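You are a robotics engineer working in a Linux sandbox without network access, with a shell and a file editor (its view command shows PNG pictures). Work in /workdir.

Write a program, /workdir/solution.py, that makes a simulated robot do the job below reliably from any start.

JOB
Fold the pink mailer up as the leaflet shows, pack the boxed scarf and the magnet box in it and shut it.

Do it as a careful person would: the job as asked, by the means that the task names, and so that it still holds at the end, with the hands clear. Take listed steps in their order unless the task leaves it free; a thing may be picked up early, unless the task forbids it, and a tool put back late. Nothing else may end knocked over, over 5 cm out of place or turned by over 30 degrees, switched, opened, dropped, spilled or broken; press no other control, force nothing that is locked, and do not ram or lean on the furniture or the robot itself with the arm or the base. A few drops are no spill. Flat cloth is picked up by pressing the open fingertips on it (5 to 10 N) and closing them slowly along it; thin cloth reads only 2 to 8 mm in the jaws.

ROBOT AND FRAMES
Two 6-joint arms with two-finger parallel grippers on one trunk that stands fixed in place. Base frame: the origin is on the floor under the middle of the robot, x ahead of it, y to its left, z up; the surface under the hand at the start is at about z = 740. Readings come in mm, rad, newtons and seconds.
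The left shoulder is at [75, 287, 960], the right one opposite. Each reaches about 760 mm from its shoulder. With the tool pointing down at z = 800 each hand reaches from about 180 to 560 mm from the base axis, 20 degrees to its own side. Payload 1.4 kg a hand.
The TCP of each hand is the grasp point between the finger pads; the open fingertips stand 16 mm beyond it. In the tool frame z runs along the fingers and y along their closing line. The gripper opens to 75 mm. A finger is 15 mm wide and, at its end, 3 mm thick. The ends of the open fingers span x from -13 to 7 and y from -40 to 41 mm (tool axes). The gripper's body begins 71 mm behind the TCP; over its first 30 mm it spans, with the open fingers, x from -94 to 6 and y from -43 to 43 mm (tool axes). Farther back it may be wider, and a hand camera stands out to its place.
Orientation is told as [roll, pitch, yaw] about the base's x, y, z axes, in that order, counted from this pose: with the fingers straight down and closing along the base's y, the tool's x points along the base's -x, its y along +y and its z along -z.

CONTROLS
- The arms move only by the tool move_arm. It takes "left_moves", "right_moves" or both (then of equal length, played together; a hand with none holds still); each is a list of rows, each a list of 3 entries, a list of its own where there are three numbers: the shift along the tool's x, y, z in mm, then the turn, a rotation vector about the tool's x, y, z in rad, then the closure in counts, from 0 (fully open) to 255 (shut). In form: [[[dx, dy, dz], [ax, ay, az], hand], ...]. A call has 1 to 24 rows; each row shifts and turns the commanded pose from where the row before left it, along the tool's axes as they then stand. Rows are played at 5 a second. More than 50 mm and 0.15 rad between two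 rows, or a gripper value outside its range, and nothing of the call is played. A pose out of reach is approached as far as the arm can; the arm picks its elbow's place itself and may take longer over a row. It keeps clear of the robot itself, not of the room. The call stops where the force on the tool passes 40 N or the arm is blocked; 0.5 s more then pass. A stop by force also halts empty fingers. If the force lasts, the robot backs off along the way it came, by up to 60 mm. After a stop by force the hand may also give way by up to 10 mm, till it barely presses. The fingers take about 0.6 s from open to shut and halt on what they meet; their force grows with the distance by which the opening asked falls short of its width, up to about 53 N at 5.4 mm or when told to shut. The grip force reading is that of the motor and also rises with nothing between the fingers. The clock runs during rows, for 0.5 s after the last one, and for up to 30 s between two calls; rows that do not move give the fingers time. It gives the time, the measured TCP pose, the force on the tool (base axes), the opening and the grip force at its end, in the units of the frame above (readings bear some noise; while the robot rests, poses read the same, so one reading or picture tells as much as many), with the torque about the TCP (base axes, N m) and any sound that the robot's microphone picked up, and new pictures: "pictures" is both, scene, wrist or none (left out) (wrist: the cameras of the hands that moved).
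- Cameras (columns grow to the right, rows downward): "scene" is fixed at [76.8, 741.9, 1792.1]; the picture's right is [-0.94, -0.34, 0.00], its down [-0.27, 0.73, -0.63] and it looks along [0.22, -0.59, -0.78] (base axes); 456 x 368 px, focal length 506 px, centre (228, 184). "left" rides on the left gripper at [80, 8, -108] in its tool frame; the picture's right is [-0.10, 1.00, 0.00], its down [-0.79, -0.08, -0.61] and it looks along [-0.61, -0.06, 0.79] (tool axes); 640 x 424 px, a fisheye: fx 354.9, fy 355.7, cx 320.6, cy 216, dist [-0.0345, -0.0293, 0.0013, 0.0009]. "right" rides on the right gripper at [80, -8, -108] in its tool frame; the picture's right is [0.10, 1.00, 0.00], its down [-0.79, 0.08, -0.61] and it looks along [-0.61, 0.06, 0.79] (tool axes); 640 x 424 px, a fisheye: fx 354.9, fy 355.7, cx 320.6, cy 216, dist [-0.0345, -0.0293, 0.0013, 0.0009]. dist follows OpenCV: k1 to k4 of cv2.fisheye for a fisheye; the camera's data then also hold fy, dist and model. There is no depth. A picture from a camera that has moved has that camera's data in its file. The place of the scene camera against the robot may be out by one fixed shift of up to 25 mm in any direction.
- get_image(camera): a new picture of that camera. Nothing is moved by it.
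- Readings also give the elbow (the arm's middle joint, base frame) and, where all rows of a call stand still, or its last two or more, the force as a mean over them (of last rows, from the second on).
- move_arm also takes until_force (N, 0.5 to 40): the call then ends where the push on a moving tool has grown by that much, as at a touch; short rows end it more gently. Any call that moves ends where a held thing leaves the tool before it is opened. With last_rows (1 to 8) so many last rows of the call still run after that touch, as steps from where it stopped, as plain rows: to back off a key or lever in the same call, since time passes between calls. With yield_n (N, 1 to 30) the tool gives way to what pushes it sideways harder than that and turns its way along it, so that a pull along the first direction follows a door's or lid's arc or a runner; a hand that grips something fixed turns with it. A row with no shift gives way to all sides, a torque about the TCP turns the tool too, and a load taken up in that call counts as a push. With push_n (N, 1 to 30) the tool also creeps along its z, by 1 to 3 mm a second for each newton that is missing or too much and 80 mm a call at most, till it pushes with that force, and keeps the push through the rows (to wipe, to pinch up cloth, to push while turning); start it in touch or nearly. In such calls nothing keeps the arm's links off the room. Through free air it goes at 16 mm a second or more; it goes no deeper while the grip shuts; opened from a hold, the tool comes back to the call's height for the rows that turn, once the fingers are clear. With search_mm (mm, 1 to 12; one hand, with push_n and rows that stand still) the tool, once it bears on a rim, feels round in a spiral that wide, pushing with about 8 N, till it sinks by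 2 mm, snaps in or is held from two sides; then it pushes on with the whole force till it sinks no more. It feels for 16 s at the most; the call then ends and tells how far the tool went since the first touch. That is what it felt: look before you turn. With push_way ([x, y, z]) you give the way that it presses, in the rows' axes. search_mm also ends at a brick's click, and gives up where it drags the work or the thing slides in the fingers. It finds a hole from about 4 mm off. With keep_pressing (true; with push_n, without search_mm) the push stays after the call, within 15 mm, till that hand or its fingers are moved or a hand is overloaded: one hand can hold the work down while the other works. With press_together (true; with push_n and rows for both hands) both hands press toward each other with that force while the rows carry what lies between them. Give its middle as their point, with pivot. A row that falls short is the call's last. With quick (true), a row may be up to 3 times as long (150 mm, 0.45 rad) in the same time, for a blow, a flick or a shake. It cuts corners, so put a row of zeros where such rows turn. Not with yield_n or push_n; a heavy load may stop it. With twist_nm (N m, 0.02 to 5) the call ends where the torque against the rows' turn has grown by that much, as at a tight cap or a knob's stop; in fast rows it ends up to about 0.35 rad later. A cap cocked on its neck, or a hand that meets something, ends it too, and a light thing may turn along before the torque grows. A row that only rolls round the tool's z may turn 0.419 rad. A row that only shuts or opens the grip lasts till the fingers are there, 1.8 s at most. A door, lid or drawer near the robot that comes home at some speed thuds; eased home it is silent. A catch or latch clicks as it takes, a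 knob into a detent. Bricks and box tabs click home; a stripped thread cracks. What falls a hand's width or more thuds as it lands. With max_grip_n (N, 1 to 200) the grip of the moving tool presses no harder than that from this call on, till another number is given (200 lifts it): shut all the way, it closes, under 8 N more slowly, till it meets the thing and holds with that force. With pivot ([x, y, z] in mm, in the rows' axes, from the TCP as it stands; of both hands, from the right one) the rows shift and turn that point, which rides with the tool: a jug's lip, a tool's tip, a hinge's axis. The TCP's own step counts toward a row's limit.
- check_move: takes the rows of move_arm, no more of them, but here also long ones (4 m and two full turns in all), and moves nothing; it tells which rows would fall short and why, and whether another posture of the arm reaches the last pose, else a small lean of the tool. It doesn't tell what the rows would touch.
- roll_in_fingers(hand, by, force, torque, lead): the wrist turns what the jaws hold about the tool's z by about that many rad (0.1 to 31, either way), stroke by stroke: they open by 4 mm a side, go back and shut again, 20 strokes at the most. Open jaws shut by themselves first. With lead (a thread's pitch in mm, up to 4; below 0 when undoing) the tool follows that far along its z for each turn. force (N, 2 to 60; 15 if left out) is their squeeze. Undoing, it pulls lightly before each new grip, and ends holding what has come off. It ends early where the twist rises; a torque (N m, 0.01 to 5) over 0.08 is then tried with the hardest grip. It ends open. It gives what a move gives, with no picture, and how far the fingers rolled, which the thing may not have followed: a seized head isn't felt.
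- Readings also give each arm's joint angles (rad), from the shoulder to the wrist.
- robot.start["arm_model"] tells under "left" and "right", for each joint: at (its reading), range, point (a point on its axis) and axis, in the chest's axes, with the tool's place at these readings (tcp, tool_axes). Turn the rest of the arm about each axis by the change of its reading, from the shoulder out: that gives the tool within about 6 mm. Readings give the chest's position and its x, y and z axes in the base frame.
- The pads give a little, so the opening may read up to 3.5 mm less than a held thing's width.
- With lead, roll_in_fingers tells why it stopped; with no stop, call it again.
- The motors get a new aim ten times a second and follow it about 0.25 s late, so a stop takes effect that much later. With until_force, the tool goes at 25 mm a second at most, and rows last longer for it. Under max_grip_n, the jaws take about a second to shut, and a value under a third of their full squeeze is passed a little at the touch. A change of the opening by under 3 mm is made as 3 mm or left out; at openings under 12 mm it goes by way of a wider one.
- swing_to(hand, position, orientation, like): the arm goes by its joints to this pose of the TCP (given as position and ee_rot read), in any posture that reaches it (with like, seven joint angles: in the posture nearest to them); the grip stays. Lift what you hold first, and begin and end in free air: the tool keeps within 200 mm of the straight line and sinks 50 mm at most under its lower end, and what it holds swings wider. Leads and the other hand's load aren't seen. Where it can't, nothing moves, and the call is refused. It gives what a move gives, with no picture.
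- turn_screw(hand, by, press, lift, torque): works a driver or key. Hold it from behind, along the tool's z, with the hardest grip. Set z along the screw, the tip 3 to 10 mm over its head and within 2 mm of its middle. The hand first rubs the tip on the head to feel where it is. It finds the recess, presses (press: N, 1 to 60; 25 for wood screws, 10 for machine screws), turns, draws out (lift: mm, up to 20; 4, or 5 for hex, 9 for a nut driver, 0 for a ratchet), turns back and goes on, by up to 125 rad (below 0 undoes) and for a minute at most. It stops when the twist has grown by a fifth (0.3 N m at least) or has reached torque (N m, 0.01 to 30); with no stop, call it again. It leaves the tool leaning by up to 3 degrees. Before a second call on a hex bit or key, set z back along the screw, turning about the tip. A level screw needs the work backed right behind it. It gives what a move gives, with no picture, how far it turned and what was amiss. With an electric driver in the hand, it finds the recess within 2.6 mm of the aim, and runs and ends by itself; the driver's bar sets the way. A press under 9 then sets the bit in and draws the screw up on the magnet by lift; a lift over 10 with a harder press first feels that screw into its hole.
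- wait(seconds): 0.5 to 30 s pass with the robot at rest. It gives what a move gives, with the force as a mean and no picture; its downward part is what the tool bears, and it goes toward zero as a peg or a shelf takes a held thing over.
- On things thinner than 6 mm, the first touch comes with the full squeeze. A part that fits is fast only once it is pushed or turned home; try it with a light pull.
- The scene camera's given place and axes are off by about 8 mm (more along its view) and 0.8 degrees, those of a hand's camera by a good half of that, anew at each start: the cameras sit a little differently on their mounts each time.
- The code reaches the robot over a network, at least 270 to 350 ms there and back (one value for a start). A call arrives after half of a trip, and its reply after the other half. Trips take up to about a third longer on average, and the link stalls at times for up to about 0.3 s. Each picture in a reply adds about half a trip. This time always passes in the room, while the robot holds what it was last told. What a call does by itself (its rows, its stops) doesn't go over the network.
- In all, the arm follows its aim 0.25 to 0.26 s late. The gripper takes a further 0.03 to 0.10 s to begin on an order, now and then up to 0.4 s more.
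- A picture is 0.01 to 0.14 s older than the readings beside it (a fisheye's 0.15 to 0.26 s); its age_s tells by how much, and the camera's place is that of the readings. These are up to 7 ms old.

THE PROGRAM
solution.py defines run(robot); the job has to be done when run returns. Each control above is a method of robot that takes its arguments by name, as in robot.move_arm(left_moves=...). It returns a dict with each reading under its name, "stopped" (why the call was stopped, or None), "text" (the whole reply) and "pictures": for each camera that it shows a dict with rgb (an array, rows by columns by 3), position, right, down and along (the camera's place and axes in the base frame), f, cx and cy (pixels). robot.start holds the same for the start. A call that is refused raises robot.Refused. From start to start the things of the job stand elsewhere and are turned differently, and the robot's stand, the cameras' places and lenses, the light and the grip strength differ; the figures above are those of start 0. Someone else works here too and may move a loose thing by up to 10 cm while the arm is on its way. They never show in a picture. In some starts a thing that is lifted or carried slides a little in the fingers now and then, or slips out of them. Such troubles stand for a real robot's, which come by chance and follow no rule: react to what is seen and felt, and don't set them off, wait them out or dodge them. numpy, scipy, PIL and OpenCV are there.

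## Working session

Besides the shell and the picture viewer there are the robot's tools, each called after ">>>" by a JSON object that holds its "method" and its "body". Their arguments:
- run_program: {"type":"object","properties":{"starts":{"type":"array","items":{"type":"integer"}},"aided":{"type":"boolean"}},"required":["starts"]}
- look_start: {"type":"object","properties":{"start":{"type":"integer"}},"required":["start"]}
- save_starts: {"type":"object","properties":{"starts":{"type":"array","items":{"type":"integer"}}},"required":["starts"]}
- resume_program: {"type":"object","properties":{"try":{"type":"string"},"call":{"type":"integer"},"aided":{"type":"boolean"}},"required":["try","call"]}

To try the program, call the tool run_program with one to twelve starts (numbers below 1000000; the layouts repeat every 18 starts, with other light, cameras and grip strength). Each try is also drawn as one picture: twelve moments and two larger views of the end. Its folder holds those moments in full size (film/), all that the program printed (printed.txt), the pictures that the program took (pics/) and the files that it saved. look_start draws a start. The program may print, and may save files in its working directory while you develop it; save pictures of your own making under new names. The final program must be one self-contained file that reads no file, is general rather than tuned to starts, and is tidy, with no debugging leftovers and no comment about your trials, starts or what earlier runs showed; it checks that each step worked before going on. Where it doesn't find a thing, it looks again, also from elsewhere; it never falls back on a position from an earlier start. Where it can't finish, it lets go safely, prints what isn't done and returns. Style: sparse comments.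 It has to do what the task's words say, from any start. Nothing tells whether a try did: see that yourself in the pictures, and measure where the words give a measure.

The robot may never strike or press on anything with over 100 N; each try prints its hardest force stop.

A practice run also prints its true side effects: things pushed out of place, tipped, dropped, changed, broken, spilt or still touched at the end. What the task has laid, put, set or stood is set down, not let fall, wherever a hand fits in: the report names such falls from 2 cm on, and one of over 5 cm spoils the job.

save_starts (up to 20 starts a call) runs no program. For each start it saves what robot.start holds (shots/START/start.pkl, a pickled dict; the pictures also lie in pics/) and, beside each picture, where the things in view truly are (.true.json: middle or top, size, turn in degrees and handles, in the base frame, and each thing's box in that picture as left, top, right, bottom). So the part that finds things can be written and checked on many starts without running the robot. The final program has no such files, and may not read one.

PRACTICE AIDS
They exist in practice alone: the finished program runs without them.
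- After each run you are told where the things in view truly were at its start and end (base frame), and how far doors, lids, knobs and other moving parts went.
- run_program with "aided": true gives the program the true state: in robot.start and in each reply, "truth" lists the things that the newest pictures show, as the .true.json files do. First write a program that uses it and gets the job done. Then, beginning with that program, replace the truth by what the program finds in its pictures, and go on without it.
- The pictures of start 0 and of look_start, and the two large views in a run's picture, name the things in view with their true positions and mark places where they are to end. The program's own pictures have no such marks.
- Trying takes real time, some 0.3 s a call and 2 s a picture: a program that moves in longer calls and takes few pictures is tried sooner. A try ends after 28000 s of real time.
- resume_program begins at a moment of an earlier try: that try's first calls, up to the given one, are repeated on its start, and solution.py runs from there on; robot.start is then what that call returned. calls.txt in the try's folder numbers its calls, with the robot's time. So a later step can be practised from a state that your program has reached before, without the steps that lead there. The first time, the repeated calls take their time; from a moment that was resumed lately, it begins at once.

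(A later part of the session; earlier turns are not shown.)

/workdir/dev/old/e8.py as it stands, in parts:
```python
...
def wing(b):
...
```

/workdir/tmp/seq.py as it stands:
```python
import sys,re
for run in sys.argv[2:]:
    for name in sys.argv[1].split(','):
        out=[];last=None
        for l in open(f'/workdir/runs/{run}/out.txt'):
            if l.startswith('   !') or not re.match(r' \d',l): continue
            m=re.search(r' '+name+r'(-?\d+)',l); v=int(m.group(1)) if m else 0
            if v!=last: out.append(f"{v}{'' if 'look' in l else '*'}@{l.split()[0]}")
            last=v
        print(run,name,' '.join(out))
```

>>> {"method": "run_program", "body": {"starts": [7,13,0,9,1,2], "aided": true}}

```text
start 7: the program ran to its end; ended at 366 s after 182 calls; force stops 1, the hardest at 40 N; side effects: mailer is still touched; picture: runs/020_start7/film.png
truly, at the start (base frame, mm): pink mailer middle [381.0, -130.0, 741.0], turned -90.0 degrees; boxed scarf middle [431.0, 229.0, 749.0], turned -64.0 degrees; pink mailer inside top [385.0, -130.0, 743.0], turned -90.0 degrees; magnet box middle [430.0, -450.0, 748.0], turned -90.0 degrees; pink mailer left front ear middle [298.0, -21.0, 741.0], turned to -0.0 degrees (shut 90.0, open 0.0); pink mailer right inner wall middle [381.0, -316.0, 741.0], turned to 0.0 degrees (shut 90.0, open 0.0); pink mailer right wall top middle [381.0, -283.0, 741.0], turned to 0.0 degrees (shut 90.0, open 0.0); pink mailer right outer wall middle [381.0, -249.0, 741.0], turned to -0.0 degrees (shut 90.0, open 0.0); pink mailer right front ear middle [298.0, -239.0, 741.0], turned to -0.0 degrees (shut 90.0, open 0.0); pink mailer left wall top middle [381.0, 23.0, 741.0], turned to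 0.0 degrees (shut 90.0, open 0.0); pink mailer left inner wall middle [381.0, 56.0, 741.0], turned to 0.0 degrees (shut 90.0, open 0.0); pink mailer left outer wall middle [381.0, -11.0, 741.0], turned to -0.0 degrees (shut 90.0, open 0.0); pink mailer right back ear middle [464.0, -239.0, 741.0], turned to 0.0 degrees (shut 90.0, open 0.0); pink mailer front wall middle [297.0, -130.0, 741.0], turned to 0.0 degrees (shut 90.0, open 0.0); pink mailer left back ear middle [464.0, -21.0, 741.0], turned to 0.0 degrees (shut 90.0, open 0.0); pink mailer back wall middle [466.0, -130.0, 741.0], turned to -0.0 degrees (shut 90.0, open 0.0)
truly, at the end (base frame, mm): pink mailer middle [434.0, -131.0, 741.0], turned -94.0 degrees; boxed scarf middle [431.0, 229.0, 749.0], turned -64.0 degrees; pink mailer inside top [438.0, -131.0, 743.0], turned -94.0 degrees; pink mailer right outer wall middle [426.0, -250.0, 742.0], turned to 0.0 degrees (shut 90.0, open 0.0); pink mailer front wall middle [374.0, -127.0, 771.0], turned to 78.9 degrees (shut 90.0, open 0.0); pink mailer back wall middle [505.0, -136.0, 767.0], turned to 57.2 degrees (shut 90.0, open 0.0); pink mailer right front ear middle [360.0, -233.0, 769.0], turned to -18.4 degrees (shut 90.0, open 0.0); pink mailer right back ear middle [499.0, -244.0, 764.0], turned to -8.4 degrees (shut 90.0, open 0.0); pink mailer right wall top middle [423.0, -283.0, 742.0], turned to 0.7 degrees (shut 90.0, open 0.0); pink mailer left inner wall middle [447.0, 55.0, 742.0], turned to -0.0 degrees (shut 90.0, open 0.0); pink mailer left wall top middle [445.0, 22.0, 742.0], turned to 0.1 degrees (shut 90.0, open 0.0); pink mailer left back ear middle [494.0, -37.0, 777.0], turned to 55.5 degrees (shut 90.0, open 0.0); pink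 mailer left outer wall middle [443.0, -12.0, 742.0], turned to 0.2 degrees (shut 90.0, open 0.0); pink mailer left lid wing middle [550.0, -41.0, 842.0], turned to 22.4 degrees (shut 90.0, open 0.0); pink mailer left front ear middle [404.0, -42.0, 775.0], turned to 86.3 degrees (shut 90.0, open 0.0); pink mailer right inner wall middle [421.0, -316.0, 742.0], turned to 0.1 degrees (shut 90.0, open 0.0)
truly, parts that move: pink mailer left front ear turns from 90 (shut) to 0 (open) degrees: -0 at the start, -29.7 to 151.2 on the way, 86.3 at the end; pink mailer right inner wall turns from 90 (shut) to 0 (open) degrees: 0 at the start, 0 to 0.1 on the way, 0.1 at the end; pink mailer right wall top turns from 90 (shut) to 0 (open) degrees: 0 at the start, 0 to 2 on the way, 0.7 at the end; pink mailer right outer wall turns from 90 (shut) to 0 (open) degrees: -0 at the start, -0 to 3 on the way, 0 at the end; pink mailer right front ear turns from 90 (shut) to 0 (open) degrees: -0 at the start, -36.3 to 2.9 on the way, -18.4 at the end; pink mailer left wall top turns from 90 (shut) to 0 (open) degrees: 0 at the start, -0.1 to 0.1 on the way, 0.1 at the end; pink mailer left inner wall turns from 90 (shut) to 0 (open) degrees: 0 at the start, -0.1 to 0 on the way, -0 at the end; pink mailer left outer wall turns from 90 (shut) to 0 (open) degrees: -0 at the start, -0.1 to 1.7 on the way, 0.2 at the end
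r(w, -1); j.sweep_ear(w, 1); j.park(w)
                                                                                             ~~~~~~~~~~~^^^^^^
  File "solution.py", line 846, in sweep_ear
    raise Trouble('an ear would not stay folded in')
<run_path>.Trouble: an ear would not stay folded in

start 13: the program ran to its end; ended at 476 s after 255 calls; force stops 1, the hardest at 40 N; side effects: mailer is still touched; picture: runs/020_start13/film.png
truly, at the start (base frame, mm): pink mailer middle [481.0, 20.0, 741.0], turned -90.0 degrees; boxed scarf middle [505.0, 341.0, 749.0], turned -107.0 degrees; pink mailer inside top [485.0, 20.0, 743.0], turned -90.0 degrees; magnet box middle [543.0, -303.0, 748.0], turned -86.0 degrees; pink mailer left inner wall middle [481.0, 206.0, 741.0], turned to 0.0 degrees (shut 90.0, open 0.0); pink mailer left front ear middle [398.0, 129.0, 741.0], turned to -0.0 degrees (shut 90.0, open 0.0); pink mailer right inner wall middle [481.0, -166.0, 741.0], turned to 0.0 degrees (shut 90.0, open 0.0)
truly, at the end (base frame, mm): pink mailer middle [404.0, -4.0, 741.0], turned -80.0 degrees; boxed scarf middle [505.0, 341.0, 749.0], turned -107.0 degrees; pink mailer inside top [408.0, -3.0, 743.0], turned -80.0 degrees; magnet box middle [543.0, -303.0, 748.0], turned -86.0 degrees; pink mailer right back ear middle [450.0, -85.0, 772.0], turned to 84.8 degrees (shut 90.0, open 0.0); pink mailer right front ear middle [385.0, -96.0, 773.0], turned to 84.2 degrees (shut 90.0, open 0.0); pink mailer back wall middle [459.0, 5.0, 772.0], turned to 86.1 degrees (shut 90.0, open 0.0); pink mailer front wall middle [347.0, -14.0, 772.0], turned to 83.9 degrees (shut 90.0, open 0.0); pink mailer right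 outer wall middle [423.0, -121.0, 742.0], turned to 0.0 degrees (shut 90.0, open 0.0); pink mailer left inner wall middle [373.0, 179.0, 742.0], turned to 0.1 degrees (shut 90.0, open 0.0); pink mailer left wall top middle [378.0, 147.0, 742.0], turned to -0.1 degrees (shut 90.0, open 0.0); pink mailer right wall top middle [429.0, -155.0, 742.0], turned to -0.0 degrees (shut 90.0, open 0.0); pink mailer lid middle [465.0, 6.0, 855.0], turned to -0.9 degrees (shut 90.0, open 0.0); pink mailer left outer wall middle [384.0, 113.0, 742.0], turned to 0.0 degrees (shut 90.0, open 0.0); pink mailer right lid wing middle [490.0, -89.0, 854.0], turned to -21.3 degrees (shut 90.0, open 0.0); pink mailer left lid wing middle [448.0, 104.0, 855.0], turned to 2.7 degrees (shut 90.0, open 0.0)
truly, parts that move: pink mailer left inner wall turns from 90 (shut) to 0 (open) degrees: 0 at the start, -0.1 to 0.2 on the way, 0.1 at the end; pink mailer left front ear turns from 90 (shut) to 0 (open) degrees: -0 at the start, -44.9 to 147.2 on the way, 82.4 at the end; pink mailer right inner wall turns from 90 (shut) to 0 (open) degrees: 0 at the start, 0 to 0 on the way, 0 at the end; pink mailer left outer wall turns from 90 (shut) to 0 (open) degrees: -0 at the start, -0.3 to 3 on the way, 0 at the end; pink mailer left wall top turns from 90 (shut) to 0 (open) degrees: 0 at the start, -0.1 to 2.1 on the way, -0.1 at the end; pink mailer right outer wall turns from 90 (shut) to 0 (open) degrees: -0 at the start, -0.2 to 0.4 on the way, 0 at the end; pink mailer right wall top turns from 90 (shut) to 0 (open) degrees: 0 at the start, 0 to 0 on the way, -0 at the end; pink mailer right front ear turns from 90 (shut) to 0 (open) degrees: -0 at the start, -34.7 to 148.4 on the way,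 84.2 at the end
~^^^
  File "solution.py", line 1009, in s_side1
    w = j.worker().other; j.roll_side(w); j.park(w)
                          ~~~~~~~~~~~^^^
  File "solution.py", line 869, in roll_side
    raise Trouble('a side would not lift off the table')
<run_path>.Trouble: a side would not lift off the table

start 0: the program ran to its end; ended at 545 s after 289 calls; force stops 3, the hardest at 40 N; side effects: mailer is still touched; picture: runs/020_start0/film.png
truly, at the start (base frame, mm): pink mailer middle [331.0, -80.0, 741.0], turned -90.0 degrees; boxed scarf middle [385.0, 270.0, 749.0], turned -118.0 degrees; pink mailer inside top [335.0, -80.0, 743.0], turned -90.0 degrees; magnet box middle [381.0, -399.0, 748.0], turned -89.0 degrees; pink mailer right front ear middle [248.0, -189.0, 741.0], turned to -0.0 degrees (shut 90.0, open 0.0); pink mailer left front ear middle [248.0, 29.0, 741.0], turned to -0.0 degrees (shut 90.0, open 0.0); pink mailer right outer wall middle [331.0, -199.0, 741.0], turned to -0.0 degrees (shut 90.0, open 0.0); pink mailer right wall top middle [331.0, -233.0, 741.0], turned to 0.0 degrees (shut 90.0, open 0.0); pink mailer left wall top middle [331.0, 73.0, 741.0], turned to 0.0 degrees (shut 90.0, open 0.0); pink mailer left outer wall middle [331.0, 39.0, 741.0], turned to -0.0 degrees (shut 90.0, open 0.0); pink mailer left inner wall middle [331.0, 106.0, 741.0], turned to 0.0 degrees (shut 90.0, open 0.0); pink mailer front wall middle [247.0, -80.0, 741.0], turned to 0.0 degrees (shut 90.0, open 0.0); pink mailer right inner wall middle [331.0, -266.0, 741.0], turned to 0.0 degrees (shut 90.0, open 0.0); pink mailer right back ear middle [414.0, -189.0, 741.0], turned to 0.0 degrees (shut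 90.0, open 0.0); pink mailer back wall middle [416.0, -80.0, 741.0], turned to -0.0 degrees (shut 90.0, open 0.0); pink mailer left back ear middle [414.0, 29.0, 741.0], turned to 0.0 degrees (shut 90.0, open 0.0)
truly, at the end (base frame, mm): pink mailer middle [433.0, -66.0, 741.0], turned -98.0 degrees; boxed scarf middle [385.0, 270.0, 749.0], turned -118.0 degrees; pink mailer inside top [437.0, -67.0, 743.0], turned -98.0 degrees; magnet box middle [381.0, -399.0, 748.0], turned -89.0 degrees; pink mailer left back ear middle [477.0, 15.0, 773.0], turned to 86.0 degrees (shut 90.0, open 0.0); pink mailer left front ear middle [414.0, 25.0, 771.0], turned to 82.8 degrees (shut 90.0, open 0.0); pink mailer left outer wall middle [449.0, 52.0, 742.0], turned to 0.1 degrees (shut 90.0, open 0.0); pink mailer back wall middle [489.0, -74.0, 772.0], turned to 84.2 degrees (shut 90.0, open 0.0); pink mailer front wall middle [379.0, -59.0, 772.0], turned to 89.3 degrees (shut 90.0, open 0.0); pink mailer right inner wall middle [408.0, -251.0, 743.0], turned to -1.6 degrees (shut 90.0, open 0.0); pink mailer right wall top middle [412.0, -218.0, 742.0], turned to 4.2 degrees (shut 90.0, open 0.0); pink mailer left wall top middle [453.0, 85.0, 742.0], turned to 0.0 degrees (shut 90.0, open 0.0); pink mailer right outer wall middle [417.0, -184.0, 741.0], turned to -0.0 degrees (shut 90.0, open 0.0); pink mailer left lid wing middle [509.0, 24.0, 855.0], turned to 6.4 degrees (shut 90.0, open 0.0); pink mailer right lid wing middle [482.0, -173.0, 855.0], turned to 8.3 degrees (shut 90.0, open 0.0); pink mailer lid middle [498.0, -75.0, 854.0], turned to -1.0 degrees (shut 90.0, open 0.0)
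truly, parts that move: pink mailer right front ear turns from 90 (shut) to 0 (open) degrees: -0 at the start, -38.6 to 136.8 on the way, 76.4 at the end; pink mailer left front ear turns from 90 (shut) to 0 (open) degrees: -0 at the start, -36 to 147.8 on the way, 82.8 at the end; pink mailer right outer wall turns from 90 (shut) to 0 (open) degrees: -0 at the start, -0 to 12.8 on the way, -0 at the end; pink mailer right wall top turns from 90 (shut) to 0 (open) degrees: 0 at the start, -1.3 to 21.2 on the way, 4.2 at the end; pink mailer left wall top turns from 90 (shut) to 0 (open) degrees: 0 at the start, -1.3 to 0.2 on the way, 0 at the end; pink mailer left outer wall turns from 90 (shut) to 0 (open) degrees: -0 at the start, -4.6 to 3.1 on the way, 0.1 at the end; pink mailer left inner wall turns from 90 (shut) to 0 (open) degrees: 0 at the start, -0.8 to 0.1 on the way, 0 at the end; pink mailer front wall turns from 90 (shut) to 0 (open) degrees: 0 at the start, 0 to 149.4 on the way, 89.3 at the end
~^^^
  File "solution.py", line 1009, in s_side1
    w = j.worker().other; j.roll_side(w); j.park(w)
                          ~~~~~~~~~~~^^^
  File "solution.py", line 869, in roll_side
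    raise Trouble('a side would not lift off the table')
<run_path>.Trouble: a side would not lift off the table

start 9: the program ran to its end; ended at 541 s after 292 calls; force stops 2, the hardest at 40 N; side effects: mailer is still touched; picture: runs/020_start9/film.png
truly, at the start (base frame, mm): pink mailer middle [381.0, 70.0, 741.0], turned -90.0 degrees; boxed scarf middle [460.0, 415.0, 749.0], turned -60.0 degrees; pink mailer inside top [385.0, 70.0, 743.0], turned -90.0 degrees; magnet box middle [408.0, -241.0, 748.0], turned -82.0 degrees; pink mailer left front ear middle [298.0, 179.0, 741.0], turned to -0.0 degrees (shut 90.0, open 0.0); pink mailer right front ear middle [298.0, -39.0, 741.0], turned to -0.0 degrees (shut 90.0, open 0.0); pink mailer left outer wall middle [381.0, 189.0, 741.0], turned to -0.0 degrees (shut 90.0, open 0.0); pink mailer left wall top middle [381.0, 223.0, 741.0], turned to 0.0 degrees (shut 90.0, open 0.0); pink mailer front wall middle [297.0, 70.0, 741.0], turned to 0.0 degrees (shut 90.0, open 0.0); pink mailer right outer wall middle [381.0, -49.0, 741.0], turned to -0.0 degrees (shut 90.0, open 0.0); pink mailer right wall top middle [381.0, -83.0, 741.0], turned to 0.0 degrees (shut 90.0, open 0.0); pink mailer left inner wall middle [381.0, 256.0, 741.0], turned to 0.0 degrees (shut 90.0, open 0.0); pink mailer right inner wall middle [381.0, -116.0, 741.0], turned to 0.0 degrees (shut 90.0, open 0.0); pink mailer left back ear middle [464.0, 179.0, 741.0], turned to 0.0 degrees (shut 90.0, open 0.0); pink mailer right back ear middle [464.0, -39.0, 741.0], turned to 0.0 degrees (shut 90.0, open 0.0); pink mailer back wall middle [466.0, 70.0, 741.0], turned to -0.0 degrees (shut 90.0,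 open 0.0)
truly, at the end (base frame, mm): pink mailer middle [424.0, 80.0, 741.0], turned -96.0 degrees; boxed scarf middle [460.0, 415.0, 749.0], turned -60.0 degrees; pink mailer right front ear middle [384.0, -3.0, 771.0], turned to 84.4 degrees (shut 90.0, open 0.0); pink mailer right back ear middle [447.0, -14.0, 772.0], turned to 76.1 degrees (shut 90.0, open 0.0); pink mailer right outer wall middle [411.0, -38.0, 742.0], turned to 0.1 degrees (shut 90.0, open 0.0); pink mailer back wall middle [480.0, 74.0, 772.0], turned to 85.7 degrees (shut 90.0, open 0.0); pink mailer front wall middle [369.0, 86.0, 772.0], turned to 88.9 degrees (shut 90.0, open 0.0); pink mailer left inner wall middle [443.0, 265.0, 742.0], turned to -1.0 degrees (shut 90.0, open 0.0); pink mailer left wall top middle [440.0, 232.0, 743.0], turned to -1.0 degrees (shut 90.0, open 0.0); pink mailer right wall top middle [408.0, -72.0, 742.0], turned to -0.0 degrees (shut 90.0, open 0.0); pink mailer left outer wall middle [436.0, 198.0, 742.0], turned to 1.0 degrees (shut 90.0, open 0.0); pink mailer right lid wing middle [468.0, -23.0, 856.0], turned to 19.5 degrees (shut 90.0, open 0.0); pink mailer lid middle [486.0, 73.0, 855.0], turned to 0.0 degrees (shut 90.0, open 0.0); pink mailer left lid wing middle [496.0, 172.0, 855.0], turned to 1.3 degrees (shut 90.0, open 0.0); pink mailer left front ear middle [402.0, 174.0, 771.0], turned to 73.9 degrees (shut 90.0, open 0.0); pink mailer left back ear middle [465.0, 164.0, 772.0], turned to 83.5 degrees (shut 90.0, open 0.0)
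truly, parts that move: pink mailer left front ear turns from 90 (shut) to 0 (open) degrees: -0 at the start, -38.5 to 132.8 on the way, 73.9 at the end; pink mailer right front ear turns from 90 (shut) to 0 (open) degrees: -0 at the start, -30.3 to 150.6 on the way, 84.4 at the end; pink mailer left outer wall turns from 90 (shut) to 0 (open) degrees: -0 at the start, -0 to 14.6 on the way, 1 at the end; pink mailer left wall top turns from 90 (shut) to 0 (open) degrees: 0 at the start, -1 to 14.4 on the way, -1 at the end; pink mailer front wall turns from 90 (shut) to 0 (open) degrees: 0 at the start, 0 to 149.4 on the way, 88.9 at the end; pink mailer right outer wall turns from 90 (shut) to 0 (open) degrees: -0 at the start, -0.1 to 1.8 on the way, 0.1 at the end; pink mailer right wall top turns from 90 (shut) to 0 (open) degrees: 0 at the start, 0 to 0 on the way, -0 at the end; pink mailer left inner wall turns from 90 (shut) to 0 (open) degrees: 0 at the start, -1 to 13.6 on the way, -1 at the end
~^^^
  File "solution.py", line 1009, in s_side1
    w = j.worker().other; j.roll_side(w); j.park(w)
                          ~~~~~~~~~~~^^^
  File "solution.py", line 869, in roll_side
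    raise Trouble('a side would not lift off the table')
<run_path>.Trouble: a side would not lift off the table

start 1: the program ran to its end; ended at 509 s after 273 calls; force stops 1, the hardest at 40 N; side effects: mailer left side is still touched; mailer left inner is still touched; picture: runs/020_start1/film.png
truly, at the start (base frame, mm): pink mailer middle [431.0, 20.0, 741.0], turned -90.0 degrees; boxed scarf middle [508.0, 365.0, 749.0], turned -76.0 degrees; pink mailer inside top [435.0, 20.0, 743.0], turned -90.0 degrees; magnet box middle [501.0, -305.0, 748.0], turned -91.0 degrees; pink mailer right front ear middle [348.0, -89.0, 741.0], turned to -0.0 degrees (shut 90.0, open 0.0); pink mailer front wall middle [347.0, 20.0, 741.0], turned to 0.0 degrees (shut 90.0, open 0.0); pink mailer right outer wall middle [431.0, -99.0, 741.0], turned to -0.0 degrees (shut 90.0, open 0.0); pink mailer right wall top middle [431.0, -133.0, 741.0], turned to 0.0 degrees (shut 90.0, open 0.0); pink mailer right inner wall middle [431.0, -166.0, 741.0], turned to 0.0 degrees (shut 90.0, open 0.0); pink mailer left front ear middle [348.0, 129.0, 741.0], turned to -0.0 degrees (shut 90.0, open 0.0); pink mailer right back ear middle [514.0, -88.0, 741.0], turned to 0.0 degrees (shut 90.0, open 0.0); pink mailer back wall middle [516.0, 20.0, 741.0], turned to -0.0 degrees (shut 90.0, open 0.0); pink mailer left outer wall middle [431.0, 139.0, 741.0], turned to -0.0 degrees (shut 90.0, open 0.0); pink mailer left wall top middle [431.0, 173.0, 741.0], turned to 0.0 degrees (shut 90.0, open 0.0); pink mailer left inner wall middle [431.0, 206.0, 741.0], turned to 0.0 degrees (shut 90.0, open 0.0); pink mailer left back ear middle [514.0, 129.0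, 741.0], turned to 0.0 degrees (shut 90.0, open 0.0)
truly, at the end (base frame, mm): pink mailer middle [426.0, 35.0, 741.0], turned -98.0 degrees; boxed scarf middle [508.0, 365.0, 749.0], turned -76.0 degrees; pink mailer inside top [430.0, 35.0, 743.0], turned -98.0 degrees; magnet box middle [501.0, -305.0, 748.0], turned -91.0 degrees; pink mailer left front ear middle [407.0, 124.0, 771.0], turned to 89.3 degrees (shut 90.0, open 0.0); pink mailer left inner wall middle [436.0, 106.0, 778.0], turned to 92.8 degrees (shut 90.0, open 0.0); pink mailer left outer wall middle [439.0, 124.0, 772.0], turned to 88.2 degrees (shut 90.0, open 0.0); pink mailer left wall top middle [438.0, 121.0, 804.0], turned to 64.9 degrees (shut 90.0, open 0.0); pink mailer front wall middle [372.0, 43.0, 772.0], turned to 88.8 degrees (shut 90.0, open 0.0); pink mailer back wall middle [483.0, 27.0, 772.0], turned to 84.9 degrees (shut 90.0, open 0.0); pink mailer left lid wing middle [504.0, 125.0, 855.0], turned to 1.3 degrees (shut 90.0, open 0.0); pink mailer lid middle [491.0, 26.0, 854.0], turned to -0.9 degrees (shut 90.0, open 0.0); pink mailer right inner wall middle [401.0, -149.0, 742.0], turned to -0.0 degrees (shut 90.0, open 0.0); pink mailer right front ear middle [384.0, -47.0, 771.0], turned to 84.8 degrees (shut 90.0, open 0.0); pink mailer right wall top middle [405.0, -116.0, 742.0], turned to 0.0 degrees (shut 90.0, open 0.0); pink mailer right lid wing middle [474.0, -72.0, 855.0], turned to 7.2 degrees (shut 90.0, open 0.0)
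truly, parts that move: pink mailer right front ear turns from 90 (shut) to 0 (open) degrees: -0 at the start, -33.4 to 149.1 on the way, 84.8 at the end; pink mailer front wall turns from 90 (shut) to 0 (open) degrees: 0 at the start, 0 to 149.9 on the way, 88.8 at the end; pink mailer right outer wall turns from 90 (shut) to 0 (open) degrees: -0 at the start, -0.1 to 1.5 on the way, 0.1 at the end; pink mailer right wall top turns from 90 (shut) to 0 (open) degrees: 0 at the start, -0.1 to 0.1 on the way, 0 at the end; pink mailer right inner wall turns from 90 (shut) to 0 (open) degrees: 0 at the start, 0 to 0.1 on the way, -0 at the end; pink mailer left front ear turns from 90 (shut) to 0 (open) degrees: -0 at the start, -40.6 to 150.6 on the way, 89.3 at the end; pink mailer right back ear turns from 90 (shut) to 0 (open) degrees: 0 at the start, -28.1 to 148.2 on the way, 83.7 at the end; pink mailer back wall turns from 90 (shut) to 0 (open) degrees: -0 at the start, -0 to 149.1 on the way, 84.9 at the end
 f(j); j.mark(f.__name__)
    ~^^^
  File "solution.py", line 1009, in s_side1
    w = j.worker().other; j.roll_side(w); j.park(w)
                          ~~~~~~~~~~~^^^
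  File "solution.py", line 890, in roll_side
    raise Trouble('a side did not latch')
<run_path>.Trouble: a side did not latch

start 2: the program ran to its end; ended at 504 s after 269 calls; force stops 2, the hardest at 40 N; side effects: mailer is still touched; picture: runs/020_start2/film.png
truly, at the start (base frame, mm): pink mailer middle [381.0, -30.0, 741.0], turned -90.0 degrees; boxed scarf middle [441.0, 331.0, 749.0], turned -101.0 degrees; pink mailer inside top [385.0, -30.0, 743.0], turned -90.0 degrees; magnet box middle [411.0, -353.0, 748.0], turned -110.0 degrees; pink mailer right front ear middle [298.0, -139.0, 741.0], turned to -0.0 degrees (shut 90.0, open 0.0); pink mailer left front ear middle [298.0, 79.0, 741.0], turned to -0.0 degrees (shut 90.0, open 0.0); pink mailer left wall top middle [381.0, 123.0, 741.0], turned to 0.0 degrees (shut 90.0, open 0.0); pink mailer left inner wall middle [381.0, 156.0, 741.0], turned to 0.0 degrees (shut 90.0, open 0.0); pink mailer left outer wall middle [381.0, 89.0, 741.0], turned to -0.0 degrees (shut 90.0, open 0.0); pink mailer right outer wall middle [381.0, -149.0, 741.0], turned to -0.0 degrees (shut 90.0, open 0.0); pink mailer right wall top middle [381.0, -183.0, 741.0], turned to 0.0 degrees (shut 90.0, open 0.0); pink mailer right inner wall middle [381.0, -216.0, 741.0], turned to 0.0 degrees (shut 90.0, open 0.0); pink mailer front wall middle [297.0, -30.0, 741.0], turned to 0.0 degrees (shut 90.0, open 0.0); pink mailer left back ear middle [464.0, 79.0, 741.0], turned to 0.0 degrees (shut 90.0, open 0.0); pink mailer right back ear middle [464.0, -139.0, 741.0], turned to 0.0 degrees (shut 90.0, open 0.0); pink mailer back wall middle [466.0, -30.0, 741.0], turned to -0.0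 degrees (shut 90.0, open 0.0)
truly, at the end (base frame, mm): pink mailer middle [446.0, -34.0, 741.0], turned -86.0 degrees; boxed scarf middle [441.0, 331.0, 749.0], turned -101.0 degrees; pink mailer inside top [450.0, -34.0, 743.0], turned -86.0 degrees; magnet box middle [411.0, -353.0, 748.0], turned -110.0 degrees; pink mailer left front ear middle [410.0, 51.0, 770.0], turned to 83.0 degrees (shut 90.0, open 0.0); pink mailer left back ear middle [472.0, 56.0, 771.0], turned to 82.0 degrees (shut 90.0, open 0.0); pink mailer left outer wall middle [439.0, 84.0, 742.0], turned to 0.1 degrees (shut 90.0, open 0.0); pink mailer back wall middle [501.0, -31.0, 772.0], turned to 88.4 degrees (shut 90.0, open 0.0); pink mailer front wall middle [392.0, -38.0, 772.0], turned to 90.3 degrees (shut 90.0, open 0.0); pink mailer right inner wall middle [458.0, -220.0, 745.0], turned to -0.7 degrees (shut 90.0, open 0.0); pink mailer right wall top middle [456.0, -187.0, 742.0], turned to 5.2 degrees (shut 90.0, open 0.0); pink mailer left wall top middle [437.0, 118.0, 742.0], turned to 0.1 degrees (shut 90.0, open 0.0); pink mailer right outer wall middle [454.0, -153.0, 742.0], turned to 0.2 degrees (shut 90.0, open 0.0); pink mailer left lid wing middle [497.0, 69.0, 855.0], turned to 1.1 degrees (shut 90.0, open 0.0); pink mailer right lid wing middle [509.0, -130.0, 855.0], turned to 4.6 degrees (shut 90.0, open 0.0); pink mailer lid middle [504.0, -31.0, 855.0], turned to -0.8 degrees (shut 90.0, open 0.0)
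truly, parts that move: pink mailer right front ear turns from 90 (shut) to 0 (open) degrees: -0 at the start, -45.4 to 139.5 on the way, 78.2 at the end; pink mailer left front ear turns from 90 (shut) to 0 (open) degrees: -0 at the start, -35 to 145.8 on the way, 83 at the end; pink mailer left wall top turns from 90 (shut) to 0 (open) degrees: 0 at the start, 0 to 0.1 on the way, 0.1 at the end; pink mailer left inner wall turns from 90 (shut) to 0 (open) degrees: 0 at the start, 0 to 0.1 on the way, 0 at the end; pink mailer left outer wall turns from 90 (shut) to 0 (open) degrees: -0 at the start, -0 to 3.3 on the way, 0.1 at the end; pink mailer right outer wall turns from 90 (shut) to 0 (open) degrees: -0 at the start, -0 to 12 on the way, 0.2 at the end; pink mailer right wall top turns from 90 (shut) to 0 (open) degrees: 0 at the start, -1 to 21.9 on the way, 5.2 at the end; pink mailer right inner wall turns from 90 (shut) to 0 (open) degrees: 0 at the start, -1.2 to 14.4 on the way, -0.7 at the end
~^^^
  File "solution.py", line 1009, in s_side1
    w = j.worker().other; j.roll_side(w); j.park(w)
                          ~~~~~~~~~~~^^^
  File "solution.py", line 869, in roll_side
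    raise Trouble('a side would not lift off the table')
<run_path>.Trouble: a side would not lift off the table
```

```bash
cd /workdir; cat > tmp/cl.sh <<'E'
sed 's/wing[LR]-*[0-9]* //g; s/[fb]ear[LR][7-9][0-9] //g; s/ tilt 0//; s/ o [0-9.]* F/ F/; s/\.0\b//g' | cut -c1-${1:-170}
E
sed -n '/=== s_nudge/,$p' runs/020_start1/out.txt | sh tmp/cl.sh | grep -v '^  \|Trace'; for s in 0 9 2 13; do echo == $s; sed -n '/=== s_nudge/,$p' runs/020_start$s/out.txt | sh tmp/cl.sh | grep -v '^  \|Trace' | grep -A1 pried | grep -v '^--'; done; grep -n -e leant -e 'by force' -e 'would meet' -e 'out of reach' runs/020*/out.txt | cut -c1-140
```

```text
=== s_nudge call 216 t 424 front90 back85 tuck32
 218 l look 98/132 tip [  9.2 194.3  19.5] moved [3.1 2.2 1.6] front90 back85 tuck32 M [422, 31] -7
 224 l pried tip [  1.7 171.6  58.7] F [0.5, 4.9, -2.1] front90 back85 outerL12 topL14 innerL13 tuck32 M [422, 31] -7
 226 l look 108/143 tip [ -2.1 200.8  66.1] moved [-0.4 -0.8  0. ] front90 back85 tuck32 M [422, 31] -7
 228 l look 85/119 tip [ -3.4 195.4  23.1] moved [ 0.6  0.9 -0. ] front90 back85 tuck32 M [423, 31] -7
 234 l pried tip [  0.3 169.9  58.8] F [0.3, 4.4, -1.1] front90 back85 outerL10 topL17 innerL15 tuck32 M [423, 31] -6
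 236 l look 104/139 tip [ -2.1 198.8  67.6] moved [-0.6 -0.9  0. ] front90 back85 topL2 innerL-2 tuck32 M [423, 31] -6
 238 l look 96/124 tip [ -6.  192.3  23.3] moved [0.9 0.6 0.1] front90 back85 topL2 innerL-2 tuck32 M [423, 31] -6
 244 l pried tip [  0.5 166.7  57.9] F [0.7, 3.9, -2.3] front90 back85 outerL6 topL28 innerL15 tuck32 M [423, 31] -6
 246 l look 100/128 tip [ -6.3 200.7  68.1] moved [-1.8 -0.9 -0.4] front90 back85 topL8 tuck32 M [423, 31] -6
 248 l look 88/126 tip [-19.6 230.5  14.5] moved [ 1.1 -1.1  1. ] front90 back85 topL8 tuck32 M [423, 31] -6
 252 l roll  tip [-15.  212.    5.4] F [-3.7, -0.9, 3.1] front90 back84 topL11 tuck32 M [424, 27] -6
 254 l roll  tip [ -9.2 100.9  73.1] F [3, 2.4, 1.2] front89 back84 outerL69 topL53 innerL8 tuck32 M [426, 17] -7
 256 l roll  tip [-8.8 75.  56.2] F [0.3, 1, 5.5] front89 back84 outerL82 topL77 innerL10 tuck32 M [426, 17] -7
 258 l roll  tip [-3.9 60.2 44. ] F [-5, 1.8, 8.1] front89 back87 outerL91 topL70 innerL42 bearL117 tuck32 M [426, 17] -7
 260 l roll  tip [-5.3 72.6 22.5] F [-4.7, 1.6, 2.1] front89 back86 outerL89 topL79 innerL85 tuck32 M [427, 18] -7
 262 l roll  tip [-5.2 73.6 21.1] F [-4.3, 0.8, 3.3] front89 back85 outerL89 topL79 innerL89 tuck32 M [427, 23] -7
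 267 l lean  tip [-5.7 76.2 20.5] F [-3.5, 3.1, 2.4] front89 back85 outerL89 topL75 innerL96 tuck32 M [427, 25] -8
 269 l pinch  tip [-5.7 76.3 20.7] F [-0.2, 0.7, 0.5] front89 back85 outerL89 topL75 innerL96 tuck32 M [427, 25] -8
 271 l pinch  tip [-6.2 79.5 20.7] F [-1.1, 0.2, 3.3] front89 back85 outerL90 topL70 innerL110 tuck32 M [427, 25] -7
 273 l look 40/64 tip [-15.2  75.7  19.2] moved [-6.9 -5.6 -2. ] front89 back85 outerL88 topL65 innerL93 tuck32 M [426, 35] -8
<run_path>.Trouble: a side did not latch
== 0
 267 r pried tip [  2.  169.3  60. ] F [-0.2, -5.1, -2.5] outerR12 topR14 front90 innerR14 back84 tuck15 M [432, -66] -8
 269 r look 117/172 tip [  8.3 200.1  65.8] moved [-1.4 -0.8 -1.6] front89 back84 tuck15 M [432, -66] -8
 277 r pried tip [  3.5 167.8  62. ] F [-0.3, -4.4, -2.1] outerR13 topR15 front89 innerR14 back84 tuck15 M [432, -66] -8
 279 r look 120/172 tip [  7.1 201.8  67.7] moved [-1.7 -0.5 -1.3] front89 back84 tuck15 M [432, -66] -8
 287 r pried tip [  5.1 166.2  60.4] F [-0.6, -4.5, -2.3] outerR9 topR21 front89 innerR15 back84 tuck15 M [433, -66] -8
 289 r look 120/166 tip [  8.  201.3  66.7] moved [-2.1 -0.9 -1.2] topR4 front89 innerR-2 back84 tuck15 M [433, -66] -8
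== 9
 270 l pried tip [  4.1 172.9  59.5] F [1, 2.4, -4.3] outerL15 topL11 front89 innerL10 back86 tuck2 M [423, 80] -6
 272 l look 96/136 tip [  4.9 205.1  63. ] moved [-2.6 -1.4 -2. ] front89 back86 tuck2 M [423, 80] -6
 280 l pried tip [  4.5 170.9  60.4] F [1, 3.7, -3.7] outerL13 topL13 front89 innerL12 back86 tuck2 M [423, 80] -6
 282 l look 94/132 tip [  4.7 204.5  62.9] moved [-1.6 -1.7 -1.8] front89 back86 tuck2 M [423, 80] -6
 290 l pried tip [  4.6 169.3  60.1] F [1.1, 5.1, -2.3] outerL12 topL14 front89 innerL14 back86 tuck2 M [424, 80] -6
 292 l look 91/138 tip [  5.9 203.8  63.7] moved [-1.3 -1.  -1.8] front89 back86 tuck2 M [424, 80] -6
== 2
 247 r pried tip [  3.1 170.4  59.1] F [1.3, -3.9, -3] outerR12 topR14 innerR13 front90 back88 M [446, -34] 4
 249 r look 110/178 tip [  5.4 198.3  64. ] moved [-1.2 -0.5 -0.5] front90 back88 M [446, -34] 4
 257 r pried tip [  4.  168.7  60.5] F [0.7, -4.4, -1.8] outerR12 topR15 innerR14 front90 back88 M [446, -34] 4
 259 r look 107/169 tip [  5.4 199.5  66.6] moved [-1.3 -0.3 -1. ] front90 back88 M [446, -34] 4
 267 r pried tip [  3.8 166.7  60.1] F [1.5, -4.6, -2.4] outerR9 topR22 innerR14 front90 back88 M [446, -34] 4
 269 r look 126/178 tip [  5.2 198.8  65.6] moved [-0.7 -0.4 -1.3] topR5 front90 back88 M [446, -34] 4
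== 13
 233 l pried tip [  7.6 161.7  68.5] F [0.2, 0.3, -4.7] front84 back87 M [401, 3] 9
 235 l look 85/130 tip [  0.6 205.2  63.4] moved [-1.2 -0.7 -2.5] front84 back87 M [401, 3] 9
 243 l pried tip [  5.8 161.3  63.6] F [0.2, 0.5, -4.1] front84 back87 M [401, 1] 9
 245 l look 86/130 tip [  0.9 207.4  66.9] moved [-2.4  1.2 -2.9] front84 back87 M [401, 1] 9
 253 l pried tip [  5.9 157.7  63.2] F [1.7, -0.1, -4.1] front84 back86 M [404, -4] 10
 255 l look 98/168 tip [  4.2 210.6  68.5] moved [-2.4  4.8 -3. ] front84 back86 M [404, -4] 10
runs/020_start0/out.txt:29:   ! 94 the right forearm leant on something, up to 13 N
runs/020_start0/out.txt:31:   ! 96 the right forearm leant on something, up to 15 N
runs/020_start0/out.txt:32:   ! 97 the right forearm leant on something, up to 5 N
runs/020_start1/out.txt:23:   ! 78 the left forearm leant on something, up to 13 N
runs/020_start1/out.txt:25:   ! 80 the left forearm leant on something, up to 15 N
runs/020_start13/out.txt:27:   ! 94 the left forearm leant on something, up to 11 N
runs/020_start13/out.txt:30:   ! 96 the left forearm leant on something, up to 15 N
runs/020_start2/out.txt:28:   ! 95 the right forearm leant on something, up to 10 N
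runs/020_start7/out.txt:19:   ! 63 the right forearm leant on something, up to 15 N
runs/020_start7/out.txt:21:   ! 65 the right forearm leant on something, up to 15 N
runs/020_start7/out.txt:22:   ! 66 the right forearm leant on something, up to 5 N
runs/020_start9/out.txt:20:   ! 62 the left forearm leant on something, up to 16 N
runs/020_start9/out.txt:22:   ! 64 the left forearm leant on something, up to 15 N
```

```bash
cd /workdir; for s in 7 13 0 9 1 2; do python tmp/seq.py back,front 020_start$s | cut -c1-330; done; sed -n '/=== s_fover/,$p' runs/020_start7/out.txt | sed 's/ o [0-9.]* F/ F/; s/\.0\b//g; s/ tilt 0//' | cut -c1-170 | grep -v '^  '; sed -n '/=== s_fover/,/s_ears2/p' runs/020_start0/out.txt | grep -e swept -e nudg | sed 's/ o [0-9.]* F/ F/; s/\.0\b//g; s/ tilt 0//' | cut -c1-170
```

```text
020_start7 back 0@7 30*@38 60*@40 93*@43 137*@49 148*@51 98*@54 88@57 77@64 64@70 65*@75 69*@88 71*@90 72*@92 73*@106 81*@139 77@142 72*@149 71@152 82*@155 79@158 44*@164 61@167 82*@170 77@173 41*@179 57@182
020_start7 front 0@7 11*@51 0*@54 46*@88 88*@90 67*@92 45@95 117*@106 149*@108 100*@111 89@114 79*@132
020_start13 back 0@7 34*@53 62*@55 94*@58 137*@64 148*@66 98*@69 94@72 84@95 81@101 79*@140 73*@174 86*@202 81*@212 88*@220 87@223 86*@253
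020_start13 front 0@7 51*@120 92*@122 65*@124 47@127 120*@138 151*@140 98*@143 90@146 80*@164 85*@195 84@198
020_start0 back 0@7 25*@37 57*@39 93*@42 137*@48 148*@50 96*@53 89@56 78@95 64@101 78*@121 79*@123 80*@125 81*@139 75*@144 87*@177 84@180 74*@192 83*@234 81*@238 80@243 87*@254 84@257
020_start0 front 0@7 10*@50 0*@53 40*@121 64*@123 52*@125 31@128 114*@139 148*@141 104*@144 89@147 91*@166 87*@168 78*@170 90*@212 92*@214 86*@216 74*@218 93*@248 90@251 89@269
020_start9 back 0@7 31*@37 61*@39 93*@42 137*@48 148*@50 98*@53 88@56 76@63 67@69 70*@89 68*@93 69@96 68@103 71*@107 72*@109 66*@112 67@123 82*@145 79@148 77*@160 79*@171 75*@175 82*@181 80@184 75*@195 88*@228 84@231 73*@243 90*@257 86@260
020_start9 front 0@7 50*@89 91*@91 66*@93 46@96 118*@107 149*@109 99*@112 89@115 92*@134 86*@136 80*@138 81*@215 87*@217 86*@219 80*@221 92*@251 90@254 89*@270
020_start1 back 0@7 32*@53 61*@55 93*@58 136*@64 148*@66 95*@69 89@72 84@79 66@85 68*@109 69*@128 70*@149 83*@156 79@159 77*@166 74*@197 88*@211 85@214 84*@252 87*@258 86*@260 85*@262
020_start1 front 0@7 51*@105 92*@107 66*@109 47@112 119*@123 150*@125 97*@128 89@131 77*@149 78*@187 92*@205 90@208 89*@254
020_start2 back 0@7 24*@38 58*@40 94*@43 137*@49 148*@51 93*@54 89@57 86@75 81@96 80*@120 70*@140 71*@143 72@146 86*@172 71*@182 72*@203 73*@210 72*@220 89*@234 88@237
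020_start2 front 0@7 48*@120 92*@122 66*@124 47@127 121*@138 151*@140 148*@143 89@146 82*@165 74*@203 93*@228 91@231 90*@247
=== s_fover call 116 t 212 fearL-4 fearR-19 bearR-11 front89 bearL-8 back73 wingL-17 tuck89
 122 r look 108/114 tip [ 4.1 49.4 21.6] moved [-10.2   1.6  -1.1] fearL-4 fearR-19 bearR-11 front89 bearL-8 back73 wingL-17 tuck89 M [419, -132] 0
 128 l look 78/120 tip [-82.1 156.3  28.6] moved [0.8 4.7 0.7] fearL-4 fearR-19 bearR-11 front89 bearL-8 back73 wingL-17 tuck89 M [420, -132] 1
 132 l swept 158 tip [-32.1  56.9  20.2] F [-3.4, 2.5, 2.3] fearL151 fearR-19 bearR-11 front79 bearL-8 back73 wingL-17 tuck89 M [425, -133] -2
 135 l look 144/177 tip [-25.3 168.2  89.9] moved [-13.   -2.7  -4.5] fearL86 fearR-19 bearR-11 front79 bearL-8 back73 wingL-17 tuck89 M [426, -133] -2
 139 l nudged tip [ 67.3 110.1 118.7] F [12.5, -3.1, 0.4] fearL86 fearR-19 bearR-11 front79 bearL-8 back81 wingL22 tuck24 M [426, -132] -2
 142 l look 204/292 tip [  4.5 190.2 116.5] moved [ 1.7 -0.5  1.3] fearL86 fearR-18 bearR-11 front79 bearL-8 back77 wingL3 tuck24 M [426, -132] -2
 144 l look 82/96 tip [ 95.4 154.7  20.5] moved [2.3 2.1 1.8] fearL86 fearR-18 bearR-11 front79 bearL-8 back77 wingL3 tuck24 M [426, -132] -2
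 149 l swept 158 tip [38.3 56.  20.8] F [-3.2, 2.8, 3.5] fearL86 fearR-18 bearR-11 front79 bearL7 back72 wingL3 tuck24 M [426, -132] -1
 152 l look 134/168 tip [ 20.4 164.5  93.7] moved [-3.4 -3.4 -1. ] fearL86 fearR-18 bearR-11 front79 bearL15 back71 wingL3 tuck24 M [426, -132] -1
 155 l nudged tip [ 53.3 109.6 121. ] F [11.9, -3.3, -0.2] fearL86 fearR-18 bearR-11 front79 bearL15 back82 wingL38 lid-2 tuck19 M [426, -132] -1
 158 l look 208/282 tip [ -0.2 187.9 117.6] moved [ 1.9  0.3 -0.2] fearL86 fearR-18 bearR-11 front79 bearL15 back79 wingL17 tuck19 M [426, -132] -1
 160 l look 74/93 tip [ 85.3 154.2  26. ] moved [1.8 1.4 2. ] fearL86 fearR-18 bearR-11 front79 bearL15 back79 wingL17 tuck19 M [427, -132] -1
 164 l swept 158 tip [33.1 56.5 18. ] F [-5.1, 4.5, 3.4] fearL86 fearR-18 bearR-5 front79 bearL99 back44 wingL17 tuck19 M [431, -132] -3
 167 l look 149/189 tip [ 10.  166.3  91.9] moved [-14.2  -2.9  -2.3] fearL86 fearR-18 bearR-10 front79 bearL49 back61 wingL17 tuck19 M [432, -131] -3
 170 l nudged tip [ 42.2 110.  120.2] F [8.7, -0.8, -0.5] fearL86 fearR-18 bearR-10 front79 bearL49 back82 wingL48 tuck18 M [432, -131] -3
 173 l look 207/308 tip [ -1.5 186.5 117.7] moved [ 0.9 -0.8  0. ] fearL86 fearR-18 bearR-10 front79 bearL49 back77 wingL22 tuck18 M [432, -131] -3
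 175 l look 78/99 tip [ 85.5 155.7  21.2] moved [2.6 3.3 0.7] fearL86 fearR-18 bearR-10 front79 bearL49 back77 wingL22 tuck18 M [432, -131] -3
 179 l swept 158 tip [32.2 55.7 18.4] F [-6.4, 4.1, 3.6] fearL86 fearR-18 bearR-4 front79 bearL105 back41 wingL22 tuck18 M [433, -131] -4
 182 l look 164/208 tip [ 16.3 165.5  93.2] moved [-8.2 -3.  -0.4] fearL86 fearR-18 bearR-8 front79 bearL56 back57 wingL22 tuck18 M [434, -131] -4
Traceback (most recent call last):
<run_path>.Trouble: an ear would not stay folded in
 164 l swept 20 tip [-48.  116.   20.3] F [-2.5, 1.4, -1.1] fearR-20 fearL18 front89 bearR-12 back75 bearL-9 tuck46 M [423, -63] -10
 166 l swept 60 tip [-28.3 106.7  22.6] F [-5, 2.7, 2.9] fearR-20 fearL53 front91 bearR-12 back75 bearL-9 tuck46 M [423, -63] -10
 168 l swept 110 tip [-19.6  83.   21.9] F [-5.4, 2.9, 2.5] fearR-20 fearL99 front87 bearR-12 back75 bearL-9 tuck46 M [423, -63] -10
 170 l swept 158 tip [-35.4  58.6  20.8] F [-3.3, 1.9, 2.3] fearR-20 fearL148 front78 bearR-12 back75 bearL-9 tuck46 M [423, -63] -10
 177 l nudged tip [ 55.4 114.3 120.4] F [13.5, -3, -0.2] fearR-20 fearL83 front78 bearR-12 back87 bearL-9 wingL19 M [424, -63] -10
 186 l swept 20 tip [ 49.8 118.4  11.3] F [11.9, -3, -2.9] fearR-20 fearL83 front78 bearR-12 back84 bearL19 wingL7 M [424, -62] -10
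 188 l swept 60 tip [ 31.6 109.4  13.4] F [7, -0.4, -2.6] fearR-20 fearL83 front78 bearR-12 back84 bearL50 wingL7 M [424, -62] -10
 190 l swept 110 tip [22.5 81.4 15.8] F [5, 0.4, -4.7] fearR-20 fearL83 front78 bearR-12 back84 bearL104 wingL7 M [424, -62] -10
 192 l swept 158 tip [37.3 57.  20.4] F [-4.1, 2.2, 4.1] fearR-20 fearL83 front78 bearR-12 back74 bearL154 wingL7 M [425, -62] -10
 212 r swept 20 tip [-41.5 114.5  24.8] F [-1.6, 0.3, -4.5] fearR26 fearL83 front90 bearR-12 back74 bearL86 wingL7 M [426, -63] -9
 214 r swept 60 tip [-19.4 107.1  30.8] F [-4.8, -1.8, 2.1] fearR57 fearL83 front92 bearR-12 back74 bearL86 wingL7 M [429, -64] -8
 216 r swept 110 tip [-9.  82.1 35.5] F [-4.5, -1.9, 2] fearR101 fearL83 front86 bearR-12 back74 bearL86 wingL7 M [429, -64] -8
 218 r swept 158 tip [-25.4  59.3  37.5] F [-3.8, -1.2, 2.2] fearR137 fearL83 front74 bearR-12 back74 bearL86 wingL7 M [429, -64] -8
 225 r nudged tip [ 40.6 116.  143.7] F [7.1, -1.8, -0.4] fearR76 fearL83 front74 bearR-12 back74 bearL86 wingL6 tuck15 M [429, -64] -8
 234 r swept 20 tip [ 53.7 119.6  14.6] F [1.9, -0.7, -2.4] fearR76 fearL83 front74 bearR17 back83 bearL86 wingL6 tuck15 M [429, -65] -8
 236 r swept 60 tip [ 36.8 108.1   9.4] F [3.3, -0.2, -2.5] fearR76 fearL83 front74 bearR49 back83 bearL86 wingL6 tuck15 M [429, -65] -8
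 238 r swept 110 tip [29.4 79.7 11.4] F [-1.6, -2.6, 2.7] fearR76 fearL83 front74 bearR110 back81 bearL86 wingL6 tuck15 M [430, -65] -8
 240 r swept 158 tip [43.4 57.6  9. ] F [-4, -1.4, 3.8] fearR76 fearL83 front74 bearR172 back81 bearL86 wingL6 tuck15 M [430, -65] -8
```

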